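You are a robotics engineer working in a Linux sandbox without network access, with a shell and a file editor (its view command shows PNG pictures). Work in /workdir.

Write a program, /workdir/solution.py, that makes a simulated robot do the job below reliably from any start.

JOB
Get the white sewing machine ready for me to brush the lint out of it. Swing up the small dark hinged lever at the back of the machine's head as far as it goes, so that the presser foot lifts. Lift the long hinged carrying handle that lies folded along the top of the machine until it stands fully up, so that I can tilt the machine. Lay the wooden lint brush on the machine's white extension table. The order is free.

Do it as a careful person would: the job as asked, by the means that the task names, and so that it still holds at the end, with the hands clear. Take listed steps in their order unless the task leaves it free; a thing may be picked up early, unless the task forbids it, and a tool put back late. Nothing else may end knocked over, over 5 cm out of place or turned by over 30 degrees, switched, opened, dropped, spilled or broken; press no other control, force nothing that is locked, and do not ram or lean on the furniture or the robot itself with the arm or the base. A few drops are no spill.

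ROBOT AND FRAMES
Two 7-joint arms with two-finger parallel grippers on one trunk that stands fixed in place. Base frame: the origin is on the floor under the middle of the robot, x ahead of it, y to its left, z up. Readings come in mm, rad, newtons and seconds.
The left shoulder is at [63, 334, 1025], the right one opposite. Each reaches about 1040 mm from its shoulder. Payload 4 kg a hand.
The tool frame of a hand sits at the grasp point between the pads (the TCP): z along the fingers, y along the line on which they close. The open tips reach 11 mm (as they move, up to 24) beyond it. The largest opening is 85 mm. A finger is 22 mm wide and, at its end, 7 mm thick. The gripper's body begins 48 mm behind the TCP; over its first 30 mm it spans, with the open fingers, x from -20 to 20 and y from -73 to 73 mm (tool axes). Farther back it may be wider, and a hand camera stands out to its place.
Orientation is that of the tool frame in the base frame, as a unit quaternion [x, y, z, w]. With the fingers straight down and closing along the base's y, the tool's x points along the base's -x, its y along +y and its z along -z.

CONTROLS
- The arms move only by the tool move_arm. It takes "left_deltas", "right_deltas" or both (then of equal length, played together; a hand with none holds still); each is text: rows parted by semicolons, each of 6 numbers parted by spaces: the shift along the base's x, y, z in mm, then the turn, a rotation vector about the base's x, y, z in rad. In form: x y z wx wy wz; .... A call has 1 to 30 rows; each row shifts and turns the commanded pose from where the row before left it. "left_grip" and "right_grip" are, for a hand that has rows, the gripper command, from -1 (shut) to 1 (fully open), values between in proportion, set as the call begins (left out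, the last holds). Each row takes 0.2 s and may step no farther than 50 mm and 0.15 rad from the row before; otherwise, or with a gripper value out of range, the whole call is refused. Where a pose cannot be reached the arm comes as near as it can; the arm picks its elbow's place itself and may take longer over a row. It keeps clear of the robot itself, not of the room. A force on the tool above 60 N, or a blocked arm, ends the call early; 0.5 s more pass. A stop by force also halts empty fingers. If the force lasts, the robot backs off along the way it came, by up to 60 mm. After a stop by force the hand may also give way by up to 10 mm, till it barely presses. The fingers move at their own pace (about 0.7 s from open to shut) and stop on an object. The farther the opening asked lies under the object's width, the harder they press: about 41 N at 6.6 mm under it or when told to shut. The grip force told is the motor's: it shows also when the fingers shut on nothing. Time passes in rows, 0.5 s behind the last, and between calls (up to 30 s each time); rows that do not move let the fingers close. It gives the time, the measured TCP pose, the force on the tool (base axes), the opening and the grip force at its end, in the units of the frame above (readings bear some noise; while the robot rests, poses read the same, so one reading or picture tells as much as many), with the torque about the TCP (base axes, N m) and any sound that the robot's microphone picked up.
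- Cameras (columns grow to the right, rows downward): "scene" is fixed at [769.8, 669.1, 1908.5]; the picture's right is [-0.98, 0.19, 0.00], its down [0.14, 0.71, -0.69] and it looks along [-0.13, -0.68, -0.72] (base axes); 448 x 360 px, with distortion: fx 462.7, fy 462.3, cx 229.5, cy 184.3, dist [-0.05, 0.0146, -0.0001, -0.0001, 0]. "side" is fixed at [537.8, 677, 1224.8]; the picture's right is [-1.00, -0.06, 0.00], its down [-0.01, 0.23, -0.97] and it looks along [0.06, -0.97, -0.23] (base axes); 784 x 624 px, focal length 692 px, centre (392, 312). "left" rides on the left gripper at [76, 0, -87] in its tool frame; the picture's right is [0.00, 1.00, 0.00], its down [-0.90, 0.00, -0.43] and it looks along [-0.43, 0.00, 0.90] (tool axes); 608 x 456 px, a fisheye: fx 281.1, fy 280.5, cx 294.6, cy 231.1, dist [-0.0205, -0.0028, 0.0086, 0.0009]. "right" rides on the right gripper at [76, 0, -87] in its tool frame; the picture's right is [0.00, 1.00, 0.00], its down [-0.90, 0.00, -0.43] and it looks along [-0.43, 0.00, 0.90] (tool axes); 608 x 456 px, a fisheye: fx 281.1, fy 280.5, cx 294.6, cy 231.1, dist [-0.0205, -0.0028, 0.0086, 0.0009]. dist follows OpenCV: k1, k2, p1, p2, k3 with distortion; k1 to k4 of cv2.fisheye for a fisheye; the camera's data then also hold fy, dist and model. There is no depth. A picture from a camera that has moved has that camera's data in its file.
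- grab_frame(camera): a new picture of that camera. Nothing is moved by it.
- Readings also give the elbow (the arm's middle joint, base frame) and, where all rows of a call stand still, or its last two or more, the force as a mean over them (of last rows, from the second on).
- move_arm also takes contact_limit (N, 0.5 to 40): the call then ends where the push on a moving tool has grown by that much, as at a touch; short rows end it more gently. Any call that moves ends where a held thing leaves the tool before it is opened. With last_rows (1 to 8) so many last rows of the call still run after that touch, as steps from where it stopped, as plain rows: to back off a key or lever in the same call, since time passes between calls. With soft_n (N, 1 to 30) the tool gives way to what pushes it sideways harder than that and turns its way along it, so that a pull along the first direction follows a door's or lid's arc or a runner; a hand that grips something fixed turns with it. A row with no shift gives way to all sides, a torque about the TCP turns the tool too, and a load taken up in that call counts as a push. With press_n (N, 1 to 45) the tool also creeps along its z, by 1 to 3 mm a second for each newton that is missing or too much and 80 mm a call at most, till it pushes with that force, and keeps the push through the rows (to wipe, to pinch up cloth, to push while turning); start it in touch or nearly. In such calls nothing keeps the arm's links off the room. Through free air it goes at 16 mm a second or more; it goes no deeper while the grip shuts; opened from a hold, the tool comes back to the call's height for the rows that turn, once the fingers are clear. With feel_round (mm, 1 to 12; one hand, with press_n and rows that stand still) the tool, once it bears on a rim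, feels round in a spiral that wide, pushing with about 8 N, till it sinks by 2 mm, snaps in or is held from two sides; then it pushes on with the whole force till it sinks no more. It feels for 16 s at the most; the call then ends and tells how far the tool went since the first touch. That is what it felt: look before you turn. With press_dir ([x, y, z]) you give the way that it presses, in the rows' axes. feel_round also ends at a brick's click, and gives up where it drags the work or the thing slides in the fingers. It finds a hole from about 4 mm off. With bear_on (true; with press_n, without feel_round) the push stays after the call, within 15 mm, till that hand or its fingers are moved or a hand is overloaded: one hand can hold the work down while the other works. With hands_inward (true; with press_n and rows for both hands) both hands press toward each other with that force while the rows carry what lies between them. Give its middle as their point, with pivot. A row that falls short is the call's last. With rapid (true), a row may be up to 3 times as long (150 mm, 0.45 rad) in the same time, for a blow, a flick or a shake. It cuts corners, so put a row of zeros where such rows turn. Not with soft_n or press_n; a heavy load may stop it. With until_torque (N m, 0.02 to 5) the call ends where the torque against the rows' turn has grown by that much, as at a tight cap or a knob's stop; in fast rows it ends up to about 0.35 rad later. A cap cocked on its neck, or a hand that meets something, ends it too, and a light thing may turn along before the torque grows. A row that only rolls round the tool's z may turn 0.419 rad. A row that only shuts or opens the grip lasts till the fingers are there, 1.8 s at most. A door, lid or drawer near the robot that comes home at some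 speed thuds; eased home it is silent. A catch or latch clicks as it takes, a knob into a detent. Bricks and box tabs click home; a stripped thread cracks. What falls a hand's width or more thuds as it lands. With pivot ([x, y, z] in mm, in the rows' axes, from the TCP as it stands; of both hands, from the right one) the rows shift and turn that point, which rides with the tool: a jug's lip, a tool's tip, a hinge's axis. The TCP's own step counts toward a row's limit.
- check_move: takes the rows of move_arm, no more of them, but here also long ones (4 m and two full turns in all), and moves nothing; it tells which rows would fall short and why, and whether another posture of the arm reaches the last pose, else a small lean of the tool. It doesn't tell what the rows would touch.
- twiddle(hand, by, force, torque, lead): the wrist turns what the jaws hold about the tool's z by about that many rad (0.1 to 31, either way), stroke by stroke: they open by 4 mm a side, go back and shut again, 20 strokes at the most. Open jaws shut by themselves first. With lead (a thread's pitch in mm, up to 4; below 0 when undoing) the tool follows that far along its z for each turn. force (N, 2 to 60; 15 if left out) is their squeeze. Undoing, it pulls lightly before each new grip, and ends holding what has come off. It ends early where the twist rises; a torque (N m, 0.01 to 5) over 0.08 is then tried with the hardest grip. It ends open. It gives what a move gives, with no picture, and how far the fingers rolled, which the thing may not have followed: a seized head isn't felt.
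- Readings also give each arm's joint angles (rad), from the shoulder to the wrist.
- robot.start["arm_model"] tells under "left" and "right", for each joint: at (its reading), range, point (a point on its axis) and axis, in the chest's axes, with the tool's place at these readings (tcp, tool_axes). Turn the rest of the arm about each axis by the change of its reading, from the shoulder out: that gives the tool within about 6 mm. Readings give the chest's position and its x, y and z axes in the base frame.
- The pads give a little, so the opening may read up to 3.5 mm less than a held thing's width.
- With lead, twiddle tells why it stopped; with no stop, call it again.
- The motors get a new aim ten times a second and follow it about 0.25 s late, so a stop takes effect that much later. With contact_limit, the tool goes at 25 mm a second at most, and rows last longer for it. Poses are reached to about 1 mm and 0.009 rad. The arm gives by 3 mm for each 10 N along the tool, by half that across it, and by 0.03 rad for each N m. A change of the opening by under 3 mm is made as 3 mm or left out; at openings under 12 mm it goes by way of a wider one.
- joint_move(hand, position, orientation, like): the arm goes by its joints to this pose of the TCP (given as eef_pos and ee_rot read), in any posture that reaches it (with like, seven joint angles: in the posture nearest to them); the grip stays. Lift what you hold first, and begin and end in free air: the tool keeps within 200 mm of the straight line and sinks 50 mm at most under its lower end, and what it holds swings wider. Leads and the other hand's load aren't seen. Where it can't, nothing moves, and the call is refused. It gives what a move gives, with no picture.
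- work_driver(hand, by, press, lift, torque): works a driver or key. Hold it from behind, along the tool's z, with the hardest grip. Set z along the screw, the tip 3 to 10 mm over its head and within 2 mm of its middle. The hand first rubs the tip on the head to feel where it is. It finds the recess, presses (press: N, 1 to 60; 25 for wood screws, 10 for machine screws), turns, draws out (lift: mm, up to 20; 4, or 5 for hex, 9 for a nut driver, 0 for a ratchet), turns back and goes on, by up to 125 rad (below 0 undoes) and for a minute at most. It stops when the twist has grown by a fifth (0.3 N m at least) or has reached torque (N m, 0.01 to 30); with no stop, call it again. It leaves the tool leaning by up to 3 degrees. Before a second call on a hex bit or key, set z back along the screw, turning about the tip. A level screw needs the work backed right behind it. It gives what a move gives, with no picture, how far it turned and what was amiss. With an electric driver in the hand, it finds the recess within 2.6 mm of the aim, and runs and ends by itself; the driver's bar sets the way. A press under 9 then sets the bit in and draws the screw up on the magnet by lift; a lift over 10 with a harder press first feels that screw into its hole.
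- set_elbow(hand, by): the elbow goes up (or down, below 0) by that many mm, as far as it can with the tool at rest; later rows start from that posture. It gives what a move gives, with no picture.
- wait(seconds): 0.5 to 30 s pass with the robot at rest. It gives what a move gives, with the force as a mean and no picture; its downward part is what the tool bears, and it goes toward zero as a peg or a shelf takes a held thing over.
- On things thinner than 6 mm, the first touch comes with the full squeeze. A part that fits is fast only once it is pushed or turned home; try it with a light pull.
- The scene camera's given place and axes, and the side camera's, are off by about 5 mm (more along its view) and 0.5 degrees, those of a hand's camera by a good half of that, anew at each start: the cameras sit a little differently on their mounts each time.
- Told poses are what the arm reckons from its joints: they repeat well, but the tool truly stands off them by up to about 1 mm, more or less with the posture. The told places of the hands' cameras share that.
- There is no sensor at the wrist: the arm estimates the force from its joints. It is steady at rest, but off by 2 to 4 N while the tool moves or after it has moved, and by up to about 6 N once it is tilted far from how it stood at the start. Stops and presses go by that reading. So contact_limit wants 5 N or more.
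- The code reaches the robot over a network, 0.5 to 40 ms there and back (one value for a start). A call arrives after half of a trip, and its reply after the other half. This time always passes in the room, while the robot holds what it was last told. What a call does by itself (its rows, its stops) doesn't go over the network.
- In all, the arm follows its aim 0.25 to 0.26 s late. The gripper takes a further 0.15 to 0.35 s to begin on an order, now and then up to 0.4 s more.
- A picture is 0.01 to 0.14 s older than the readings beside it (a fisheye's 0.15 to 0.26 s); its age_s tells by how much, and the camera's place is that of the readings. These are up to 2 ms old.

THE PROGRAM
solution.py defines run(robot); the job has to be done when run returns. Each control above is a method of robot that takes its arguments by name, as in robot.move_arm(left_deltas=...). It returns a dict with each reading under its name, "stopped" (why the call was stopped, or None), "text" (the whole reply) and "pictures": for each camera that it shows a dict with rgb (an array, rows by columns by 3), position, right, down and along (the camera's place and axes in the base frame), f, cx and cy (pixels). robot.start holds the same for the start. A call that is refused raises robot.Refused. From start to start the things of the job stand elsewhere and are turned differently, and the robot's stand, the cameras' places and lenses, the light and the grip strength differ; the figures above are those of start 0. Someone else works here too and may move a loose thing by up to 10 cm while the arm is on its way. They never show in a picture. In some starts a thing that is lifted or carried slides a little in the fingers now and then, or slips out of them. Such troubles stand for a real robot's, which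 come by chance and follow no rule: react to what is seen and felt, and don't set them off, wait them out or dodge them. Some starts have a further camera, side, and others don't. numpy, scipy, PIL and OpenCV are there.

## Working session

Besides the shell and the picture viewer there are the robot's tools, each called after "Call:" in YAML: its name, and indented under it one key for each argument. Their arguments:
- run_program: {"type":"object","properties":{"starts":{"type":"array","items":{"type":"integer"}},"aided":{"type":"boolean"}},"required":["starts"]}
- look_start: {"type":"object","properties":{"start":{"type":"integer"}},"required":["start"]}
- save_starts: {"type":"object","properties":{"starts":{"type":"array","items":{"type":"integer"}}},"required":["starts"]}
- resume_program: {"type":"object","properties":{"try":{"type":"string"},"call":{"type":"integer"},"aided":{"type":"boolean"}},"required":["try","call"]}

Start 0 reads:
time: 0.0
left_eef_pos: [367.3, 81.9, 1189.6]
left_ee_rot: [0.001, 1.0, 0.0, 0.0]
left_ft_force: [0.0, 0.0, 0.0]
left_wrist_torque: [0.0, 0.0, 0.0]
left_width: 85.2
left_grasp_force: 0.0
left_joint angles: [0.707, 0.208, 0.044, 1.162, -0.009, 1.773, 2.475]
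left_elbow: [130.1, 278.0, 1437.1]
right_eef_pos: [309.0, -215.2, 1218.2]
right_ee_rot: [0.001, 1.0, 0.001, 0.0]
right_ft_force: [0.0, 0.0, 0.0]
right_wrist_torque: [0.0, 0.0, 0.0]
right_width: 85.2
right_grasp_force: 0.0
right_joint angles: [1.499, -0.157, 0.873, 1.395, 0.124, 1.845, 2.541]
right_elbow: [62.9, -392.0, 1441.0]
chest position: [-0.1, -0.2, 1024.7]
chest axes: [[1.0, -0.0004, 0.0], [0.0004, 1.0, 0.0], [0.0, 0.0, 1.0]]
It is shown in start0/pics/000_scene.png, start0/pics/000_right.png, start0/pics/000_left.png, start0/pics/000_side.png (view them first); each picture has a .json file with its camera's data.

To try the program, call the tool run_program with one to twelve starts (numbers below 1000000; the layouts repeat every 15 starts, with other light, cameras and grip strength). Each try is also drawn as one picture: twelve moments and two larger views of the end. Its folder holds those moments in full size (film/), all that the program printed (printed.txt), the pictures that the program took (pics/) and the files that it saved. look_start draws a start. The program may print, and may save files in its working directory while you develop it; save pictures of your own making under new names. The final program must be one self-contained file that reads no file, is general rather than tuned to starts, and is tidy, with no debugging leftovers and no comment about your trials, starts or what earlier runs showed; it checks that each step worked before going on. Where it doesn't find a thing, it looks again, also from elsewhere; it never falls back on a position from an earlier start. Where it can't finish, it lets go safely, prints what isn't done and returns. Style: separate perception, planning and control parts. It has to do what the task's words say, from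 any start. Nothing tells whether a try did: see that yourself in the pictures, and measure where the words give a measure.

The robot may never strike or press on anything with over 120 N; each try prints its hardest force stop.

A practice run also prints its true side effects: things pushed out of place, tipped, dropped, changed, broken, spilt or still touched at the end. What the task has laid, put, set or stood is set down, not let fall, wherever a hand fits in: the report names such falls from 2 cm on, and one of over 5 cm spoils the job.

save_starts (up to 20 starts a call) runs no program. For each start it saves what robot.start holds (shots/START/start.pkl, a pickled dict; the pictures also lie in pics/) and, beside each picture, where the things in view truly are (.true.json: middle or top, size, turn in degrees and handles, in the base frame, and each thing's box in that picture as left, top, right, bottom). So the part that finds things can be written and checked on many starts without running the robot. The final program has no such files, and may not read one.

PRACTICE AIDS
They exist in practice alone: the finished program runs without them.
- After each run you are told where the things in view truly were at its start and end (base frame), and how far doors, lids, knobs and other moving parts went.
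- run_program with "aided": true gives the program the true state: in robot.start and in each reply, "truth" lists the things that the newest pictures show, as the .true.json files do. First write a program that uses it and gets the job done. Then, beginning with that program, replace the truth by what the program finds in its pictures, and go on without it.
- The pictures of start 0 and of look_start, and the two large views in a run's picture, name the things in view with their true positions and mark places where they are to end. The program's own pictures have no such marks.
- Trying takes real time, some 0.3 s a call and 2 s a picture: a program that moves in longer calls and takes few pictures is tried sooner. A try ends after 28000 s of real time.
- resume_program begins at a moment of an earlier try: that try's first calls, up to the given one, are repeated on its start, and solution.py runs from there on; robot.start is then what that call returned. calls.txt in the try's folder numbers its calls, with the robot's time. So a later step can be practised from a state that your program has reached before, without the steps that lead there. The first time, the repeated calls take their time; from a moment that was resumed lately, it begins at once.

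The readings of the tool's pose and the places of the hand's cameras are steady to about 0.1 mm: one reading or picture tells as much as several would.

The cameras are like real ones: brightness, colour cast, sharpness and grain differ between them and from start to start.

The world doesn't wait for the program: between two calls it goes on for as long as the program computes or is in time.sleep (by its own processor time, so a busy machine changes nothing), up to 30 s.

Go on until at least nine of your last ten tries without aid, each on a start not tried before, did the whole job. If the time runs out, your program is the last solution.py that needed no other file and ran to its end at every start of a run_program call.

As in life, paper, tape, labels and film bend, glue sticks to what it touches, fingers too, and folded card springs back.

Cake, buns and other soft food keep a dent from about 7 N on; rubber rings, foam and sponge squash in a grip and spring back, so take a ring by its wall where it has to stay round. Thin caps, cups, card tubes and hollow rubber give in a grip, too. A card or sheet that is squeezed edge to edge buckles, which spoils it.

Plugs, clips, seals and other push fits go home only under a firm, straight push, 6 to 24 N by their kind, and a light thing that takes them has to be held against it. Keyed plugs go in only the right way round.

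```bash
cd /workdir; ls -laR . | head -60; for f in start0/pics/*.json; do echo $f; cat $f; echo; done; nproc; free -g; python3 -c "import cv2, scipy, numpy; print(cv2.__version__, scipy.__version__, numpy.__version__)"; pip list 2>/dev/null
```

```text
.:
total 16
drwxr-xr-x  4 agent agent 4096 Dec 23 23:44 .
drwxr-xr-x 22 root  root  4096 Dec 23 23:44 ..
drwxr-xr-x  2 agent agent 4096 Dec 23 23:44 pics
drwxr-xr-x  3 agent agent 4096 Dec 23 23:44 start0

./pics:
total 8
drwxr-xr-x 2 agent agent 4096 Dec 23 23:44 .
drwxr-xr-x 4 agent agent 4096 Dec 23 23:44 ..

./start0:
total 12
drwxr-xr-x 3 agent agent 4096 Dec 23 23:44 .
drwxr-xr-x 4 agent agent 4096 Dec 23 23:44 ..
drwxr-xr-x 2 agent agent 4096 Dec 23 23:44 pics

./start0/pics:
total 1740
drwxr-xr-x 2 agent agent   4096 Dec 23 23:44 .
drwxr-xr-x 3 agent agent   4096 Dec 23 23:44 ..
-rw-r--r-- 1 agent agent    267 Jan  1  1970 000_left.json
-rw-r--r-- 1 agent agent 443070 Jan  1  1970 000_left.png
-rw-r--r-- 1 agent agent    271 Jan  1  1970 000_right.json
-rw-r--r-- 1 agent agent 336142 Jan  1  1970 000_right.png
-rw-r--r-- 1 agent agent    273 Jan  1  1970 000_scene.json
-rw-r--r-- 1 agent agent 268764 Jan  1  1970 000_scene.png
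-rw-r--r-- 1 agent agent    197 Jan  1  1970 000_side.json
-rw-r--r-- 1 agent agent 698048 Jan  1  1970 000_side.png
start0/pics/000_left.json
{"position": [291.2, 82.6, 1276.1], "right": [0.0009, 1.0, 0.0006], "down": [0.9034, -0.0011, 0.429], "along": [0.429, 0.0002, -0.9033], "f": 281.1, "cx": 294.6, "cy": 231.1, "fy": 280.5, "dist": [-0.0205, -0.0028, 0.0086, 0.0009], "model": "fisheye", "age_s": 0.238}
start0/pics/000_right.json
{"position": [233.0, -216.2, 1304.5], "right": [0.0013, 1.0, 0.0025], "down": [0.9031, -0.0022, 0.4296], "along": [0.4296, 0.0018, -0.9031], "f": 281.1, "cx": 294.6, "cy": 231.1, "fy": 280.5, "dist": [-0.0205, -0.0028, 0.0086, 0.0009], "model": "fisheye", "age_s": 0.213}
start0/pics/000_scene.json
{"position": [769.8, 669.1, 1908.5], "right": [-0.9815, 0.1916, 0.0], "down": [0.1389, 0.7115, -0.6889], "along": [-0.132, -0.6761, -0.7249], "f": 462.7, "cx": 229.5, "cy": 184.3, "fy": 462.3, "dist": [-0.05, 0.0146, -0.0001, -0.0001, 0], "model": "radial", "age_s": 0.109}
start0/pics/000_side.json
{"position": [537.8, 677.0, 1224.8], "right": [-0.9982, -0.0602, 0.0], "down": [-0.0137, 0.2279, -0.9736], "along": [0.0586, -0.9718, -0.2283], "f": 692.4, "cx": 392.0, "cy": 312.0, "age_s": 0.107}
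2
               total        used        free      shared  buff/cache   available
Mem:               3           0           3           0           0           3
Swap:              0           0           0
4.12.0 1.16.1 2.3.5
```

View /workdir/start0/pics/000_scene.png

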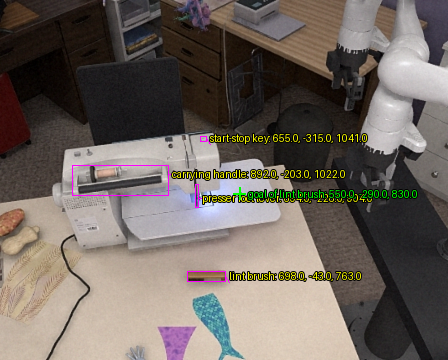

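View /workdir/start0/pics/000_side.png

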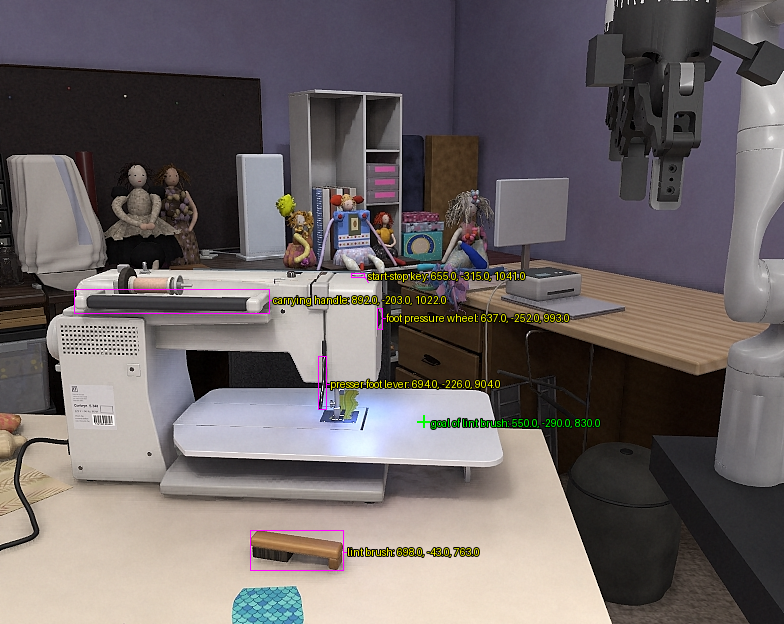

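View /workdir/start0/pics/000_left.png

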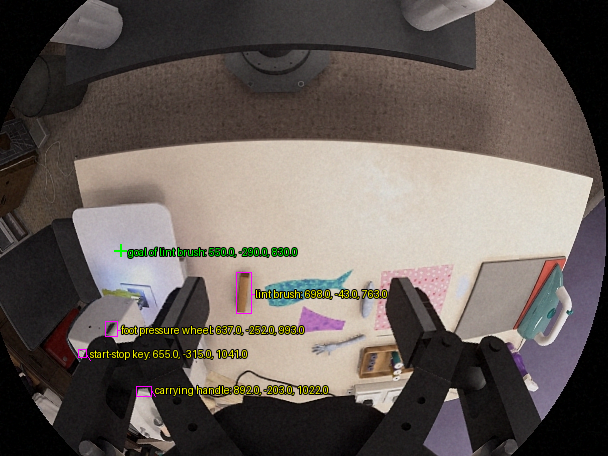

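View /workdir/start0/pics/000_right.png

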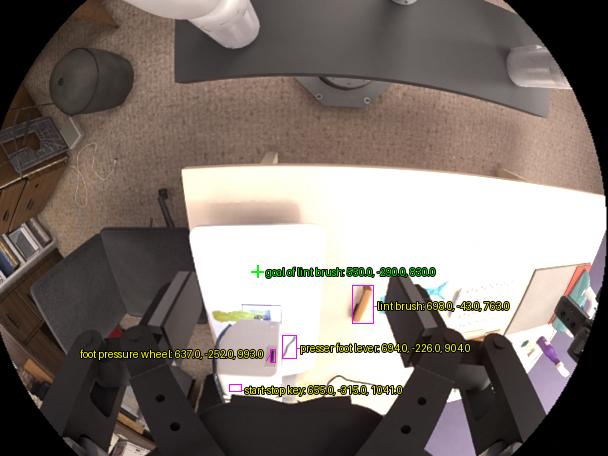

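Call:
save_starts:
  starts: [0,1,2,3,4,5,6,7,8,9,10,11,12,13,14,15,16,17,18,19]

```text
shots/0: start.pkl, pics/000_scene.true.json, pics/000_right.true.json, pics/000_left.true.json, pics/000_side.true.json
shots/1: start.pkl, pics/000_scene.true.json, pics/000_right.true.json, pics/000_left.true.json, pics/000_side.true.json
shots/2: start.pkl, pics/000_scene.true.json, pics/000_right.true.json, pics/000_left.true.json, pics/000_side.true.json
shots/3: start.pkl, pics/000_scene.true.json, pics/000_right.true.json, pics/000_left.true.json, pics/000_side.true.json
shots/4: start.pkl, pics/000_scene.true.json, pics/000_right.true.json, pics/000_left.true.json, pics/000_side.true.json
shots/5: start.pkl, pics/000_scene.true.json, pics/000_right.true.json, pics/000_left.true.json, pics/000_side.true.json
shots/6: start.pkl, pics/000_scene.true.json, pics/000_right.true.json, pics/000_left.true.json, pics/000_side.true.json
shots/7: start.pkl, pics/000_scene.true.json, pics/000_right.true.json, pics/000_left.true.json, pics/000_side.true.json
shots/8: start.pkl, pics/000_scene.true.json, pics/000_right.true.json, pics/000_left.true.json, pics/000_side.true.json
shots/9: start.pkl, pics/000_scene.true.json, pics/000_right.true.json, pics/000_left.true.json, pics/000_side.true.json
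shots/10: start.pkl, pics/000_scene.true.json, pics/000_right.true.json, pics/000_left.true.json, pics/000_side.true.json
shots/11: start.pkl, pics/000_scene.true.json, pics/000_right.true.json, pics/000_left.true.json, pics/000_side.true.json
shots/12: start.pkl, pics/000_scene.true.json, pics/000_right.true.json, pics/000_left.true.json, pics/000_side.true.json
shots/13: start.pkl, pics/000_scene.true.json, pics/000_right.true.json, pics/000_left.true.json, pics/000_side.true.json
shots/14: start.pkl, pics/000_scene.true.json, pics/000_right.true.json, pics/000_left.true.json, pics/000_side.true.json
shots/15: start.pkl, pics/000_scene.true.json, pics/000_right.true.json, pics/000_left.true.json, pics/000_side.true.json
shots/16: start.pkl, pics/000_scene.true.json, pics/000_right.true.json, pics/000_left.true.json, pics/000_side.true.json
shots/17: start.pkl, pics/000_scene.true.json, pics/000_right.true.json, pics/000_left.true.json, pics/000_side.true.json
shots/18: start.pkl, pics/000_scene.true.json, pics/000_right.true.json, pics/000_left.true.json, pics/000_side.true.json
shots/19: start.pkl, pics/000_scene.true.json, pics/000_right.true.json, pics/000_left.true.json, pics/000_side.true.json
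```

```bash
cd /workdir; ls -R shots/1; cat shots/0/pics/000_side.true.json; echo; python3 -c "
import pickle
s=pickle.load(open('shots/0/start.pkl','rb'))
for k,v in s.items():
    if k=='pictures':
        for c,p in v.items(): print(c,{a:(b if a!='rgb' else b.shape) for a,b in p.items()})
    else: print(k,v)
"
```

```text
shots/1:
pics
start.pkl

shots/1/pics:
000_left.json
000_left.png
000_left.true.json
000_right.json
000_right.png
000_right.true.json
000_scene.json
000_scene.png
000_scene.true.json
000_side.json
000_side.png
000_side.true.json
{"time_s": 0.0, "things": [{"name": "presser foot lever", "centre": [694.0, -226.0, 904.0], "handles": [[695.0, -217.0, 884.0]], "moves": "turns", "axis": [1.0, 0.0, 0.0], "pivot": [693.0, -244.0, 945.0], "now": 0.5, "shut_open": [0.0, 60.0], "box": [318, 356, 326, 409]}, {"name": "carrying handle", "centre": [892.0, -203.0, 1022.0], "handles": [[894.0, -198.0, 1022.0]], "moves": "turns", "axis": [1.0, 0.0, 0.0], "pivot": [890.0, -250.0, 1022.0], "now": -0.0, "shut_open": [0.0, 88.0], "box": [74, 289, 269, 313]}, {"name": "lint brush", "centre": [698.0, -43.0, 763.0], "size": [110.0, 22.0, 26.0], "yaw": -11.0, "tilt": 0, "foot_top_z": [750.0, 776.0], "box": [250, 530, 343, 570]}, {"name": "extension table top", "top": [550.0, -290.0, 830.0], "size": [170.0, 220.0], "yaw": 180.0}, {"name": "foot pressure wheel", "centre": [637.0, -252.0, 993.0], "handles": [[616.0, -252.0, 993.0]], "moves": "turns", "axis": [0.0, -1.0, 0.0], "pivot": [637.0, -252.0, 993.0], "now": 0.0, "shut_open": [0.0, 90.0], "box": [377, 308, 382, 329]}, {"name": "start-stop key", "centre": [655.0, -315.0, 1041.0], "handles": [[655.0, -315.0, 1044.0]], "moves": "slides", "axis": [0.0, 0.0, -1.0], "now": -0.0, "shut_open": [0.0, 2.0], "box": [351, 273, 364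, 277]}]}
stopped None
text time: 0.0
left_eef_pos: [367.3, 81.9, 1189.6]
left_ee_rot: [0.001, 1.0, 0.0, 0.0]
left_ft_force: [0.0, 0.0, 0.0]
left_wrist_torque: [0.0, 0.0, 0.0]
left_width: 85.2
left_grasp_force: 0.0
left_joint angles: [0.707, 0.208, 0.044, 1.162, -0.009, 1.773, 2.475]
left_elbow: [130.1, 278.0, 1437.1]
right_eef_pos: [309.0, -215.2, 1218.2]
right_ee_rot: [0.001, 1.0, 0.001, 0.0]
right_ft_force: [0.0, 0.0, 0.0]
right_wrist_torque: [0.0, 0.0, 0.0]
right_width: 85.2
right_grasp_force: 0.0
right_joint angles: [1.499, -0.157, 0.873, 1.395, 0.124, 1.845, 2.541]
right_elbow: [62.9, -392.0, 1441.0]
chest position: [-0.1, -0.2, 1024.7]
chest axes: [[1.0, -0.0004, 0.0], [0.0004, 1.0, 0.0], [0.0, 0.0, 1.0]]
time 0.0
left_eef_pos [367.3, 81.9, 1189.6]
left_ee_rot [0.001, 1.0, 0.0, 0.0]
left_ft_force [0.0, 0.0, 0.0]
left_wrist_torque [0.0, 0.0, 0.0]
left_width 85.2
left_grasp_force 0.0
left_joint angles [0.707, 0.208, 0.044, 1.162, -0.009, 1.773, 2.475]
left_elbow [130.1, 278.0, 1437.1]
right_eef_pos [309.0, -215.2, 1218.2]
right_ee_rot [0.001, 1.0, 0.001, 0.0]
right_ft_force [0.0, 0.0, 0.0]
right_wrist_torque [0.0, 0.0, 0.0]
right_width 85.2
right_grasp_force 0.0
right_joint angles [1.499, -0.157, 0.873, 1.395, 0.124, 1.845, 2.541]
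right_elbow [62.9, -392.0, 1441.0]
chest position [-0.1, -0.2, 1024.7]
chest axes [[1.0, -0.0004, 0.0], [0.0004, 1.0, 0.0], [0.0, 0.0, 1.0]]
scene {'position': array([ 769.8,  669.1, 1908.5]), 'right': array([-0.9815,  0.1916,  0.    ]), 'down': array([ 0.1389,  0.7115, -0.6889]), 'along': array([-0.132 , -0.6761, -0.7249]), 'f': 462.7, 'cx': 229.5, 'cy': 184.3, 'fy': 462.3, 'dist': array([-0.05  ,  0.0146, -0.0001, -0.0001,  0.    ]), 'model': 'radial', 'age_s': 0.109, 'rgb': (360, 448, 3)}
right {'position': array([ 233. , -216.2, 1304.5]), 'right': array([0.0013, 1.    , 0.0025]), 'down': array([ 0.9031, -0.0022,  0.4296]), 'along': array([ 0.4296,  0.0018, -0.9031]), 'f': 281.1, 'cx': 294.6, 'cy': 231.1, 'fy': 280.5, 'dist': array([-0.0205, -0.0028,  0.0086,  0.0009]), 'model': 'fisheye', 'age_s': 0.213, 'rgb': (456, 608, 3)}
left {'position': array([ 291.2,   82.6, 1276.1]), 'right': array([9.e-04, 1.e+00, 6.e-04]), 'down': array([ 0.9034, -0.0011,  0.429 ]), 'along': array([ 4.290e-01,  2.000e-04, -9.033e-01]), 'f': 281.1, 'cx': 294.6, 'cy': 231.1, 'fy': 280.5, 'dist': array([-0.0205, -0.0028,  0.0086,  0.0009]), 'model': 'fisheye', 'age_s': 0.238, 'rgb': (456, 608, 3)}
side {'position': array([ 537.8,  677. , 1224.8]), 'right': array([-0.9982, -0.0602,  0.    ]), 'down': array([-0.0137,  0.2279, -0.9736]), 'along': array([ 0.0586, -0.9718, -0.2283]), 'f': 692.4, 'cx': 392.0, 'cy': 312.0, 'age_s': 0.107, 'rgb': (624, 784, 3)}
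arm_model {'left': {'at': [0.70738, 0.20717, 0.04346, 1.16291, -0.00925, 1.77256, 2.47558], 'range': [[-3.05433, 3.05433], [-2.19911, 2.19911], [-3.05433, 3.05433], [0.03491, 2.53073], [-3.05433, 3.05433], [-2.04204, 2.04204], [-3.05433, 3.05433]], 'point': [[60.0, 330.0, -128.4], [63.5, 334.1, 0.0], [100.5, 310.8, 205.9], [129.5, 277.7, 411.7], [286.1, 146.4, 453.3], [367.5, 82.1, 474.4], [367.3, 82.0, 307.0]], 'axis': [[0.0, 0.0, -1.0], [0.6498, 0.7601, 0.0], [0.1563, -0.1336, 0.9786], [0.6169, 0.787, 0.0089], [0.7701, -0.6059, 0.1996], [0.6184, 0.7859, -0.0001], [-0.0007, 0.0004, -1.0]], 'slides': [False, False, False, False, False, False, False], 'tcp': [367.2, 82.0, 164.9], 'tool_axes': [[-1.0, 0.0006, 0.0007], [0.0006, 1.0, 0.0004], [-0.0007, 0.0004, -1.0]]}, 'right': {'at': [1.49871, -0.15778, 0.87214, 1.39452, 0.12322, 1.84551, 2.5412], 'range': [[-3.05433, 3.05433], [-2.19911, 2.19911], [-3.05433, 3.05433], [0.03491, 2.53073], [-3.05433, 3.05433], [-2.04204, 2.04204], [-3.05433, 3.05433]], 'point': [[60.0, -330.0, -128.4], [65.4, -330.4, 0.0], [69.3, -363.8, 207.8], [63.2, -391.7, 416.3], [225.2, -273.6, 473.9], [309.3, -216.1, 502.8], [309.2, -215.5, 335.3]], 'axis': [[0.0, 0.0, 1.0], [-0.9974, 0.0719, 0.0], [0.0113, 0.1568, -0.9876], [-0.5871, 0.8005, 0.1204], [-0.7949, -0.542, -0.2727], [-0.5638, 0.8259, 0.0021], [0.0, -0.0026, 1.0]], 'slides': [False, False, False, False, False, False, False], 'tcp': [309.2, -215.1, 193.3], 'tool_axes': [[-1.0, 0.0014, 0.0], [0.0014, 1.0, 0.0026], [0.0, 0.0026, -1.0]]}}
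```

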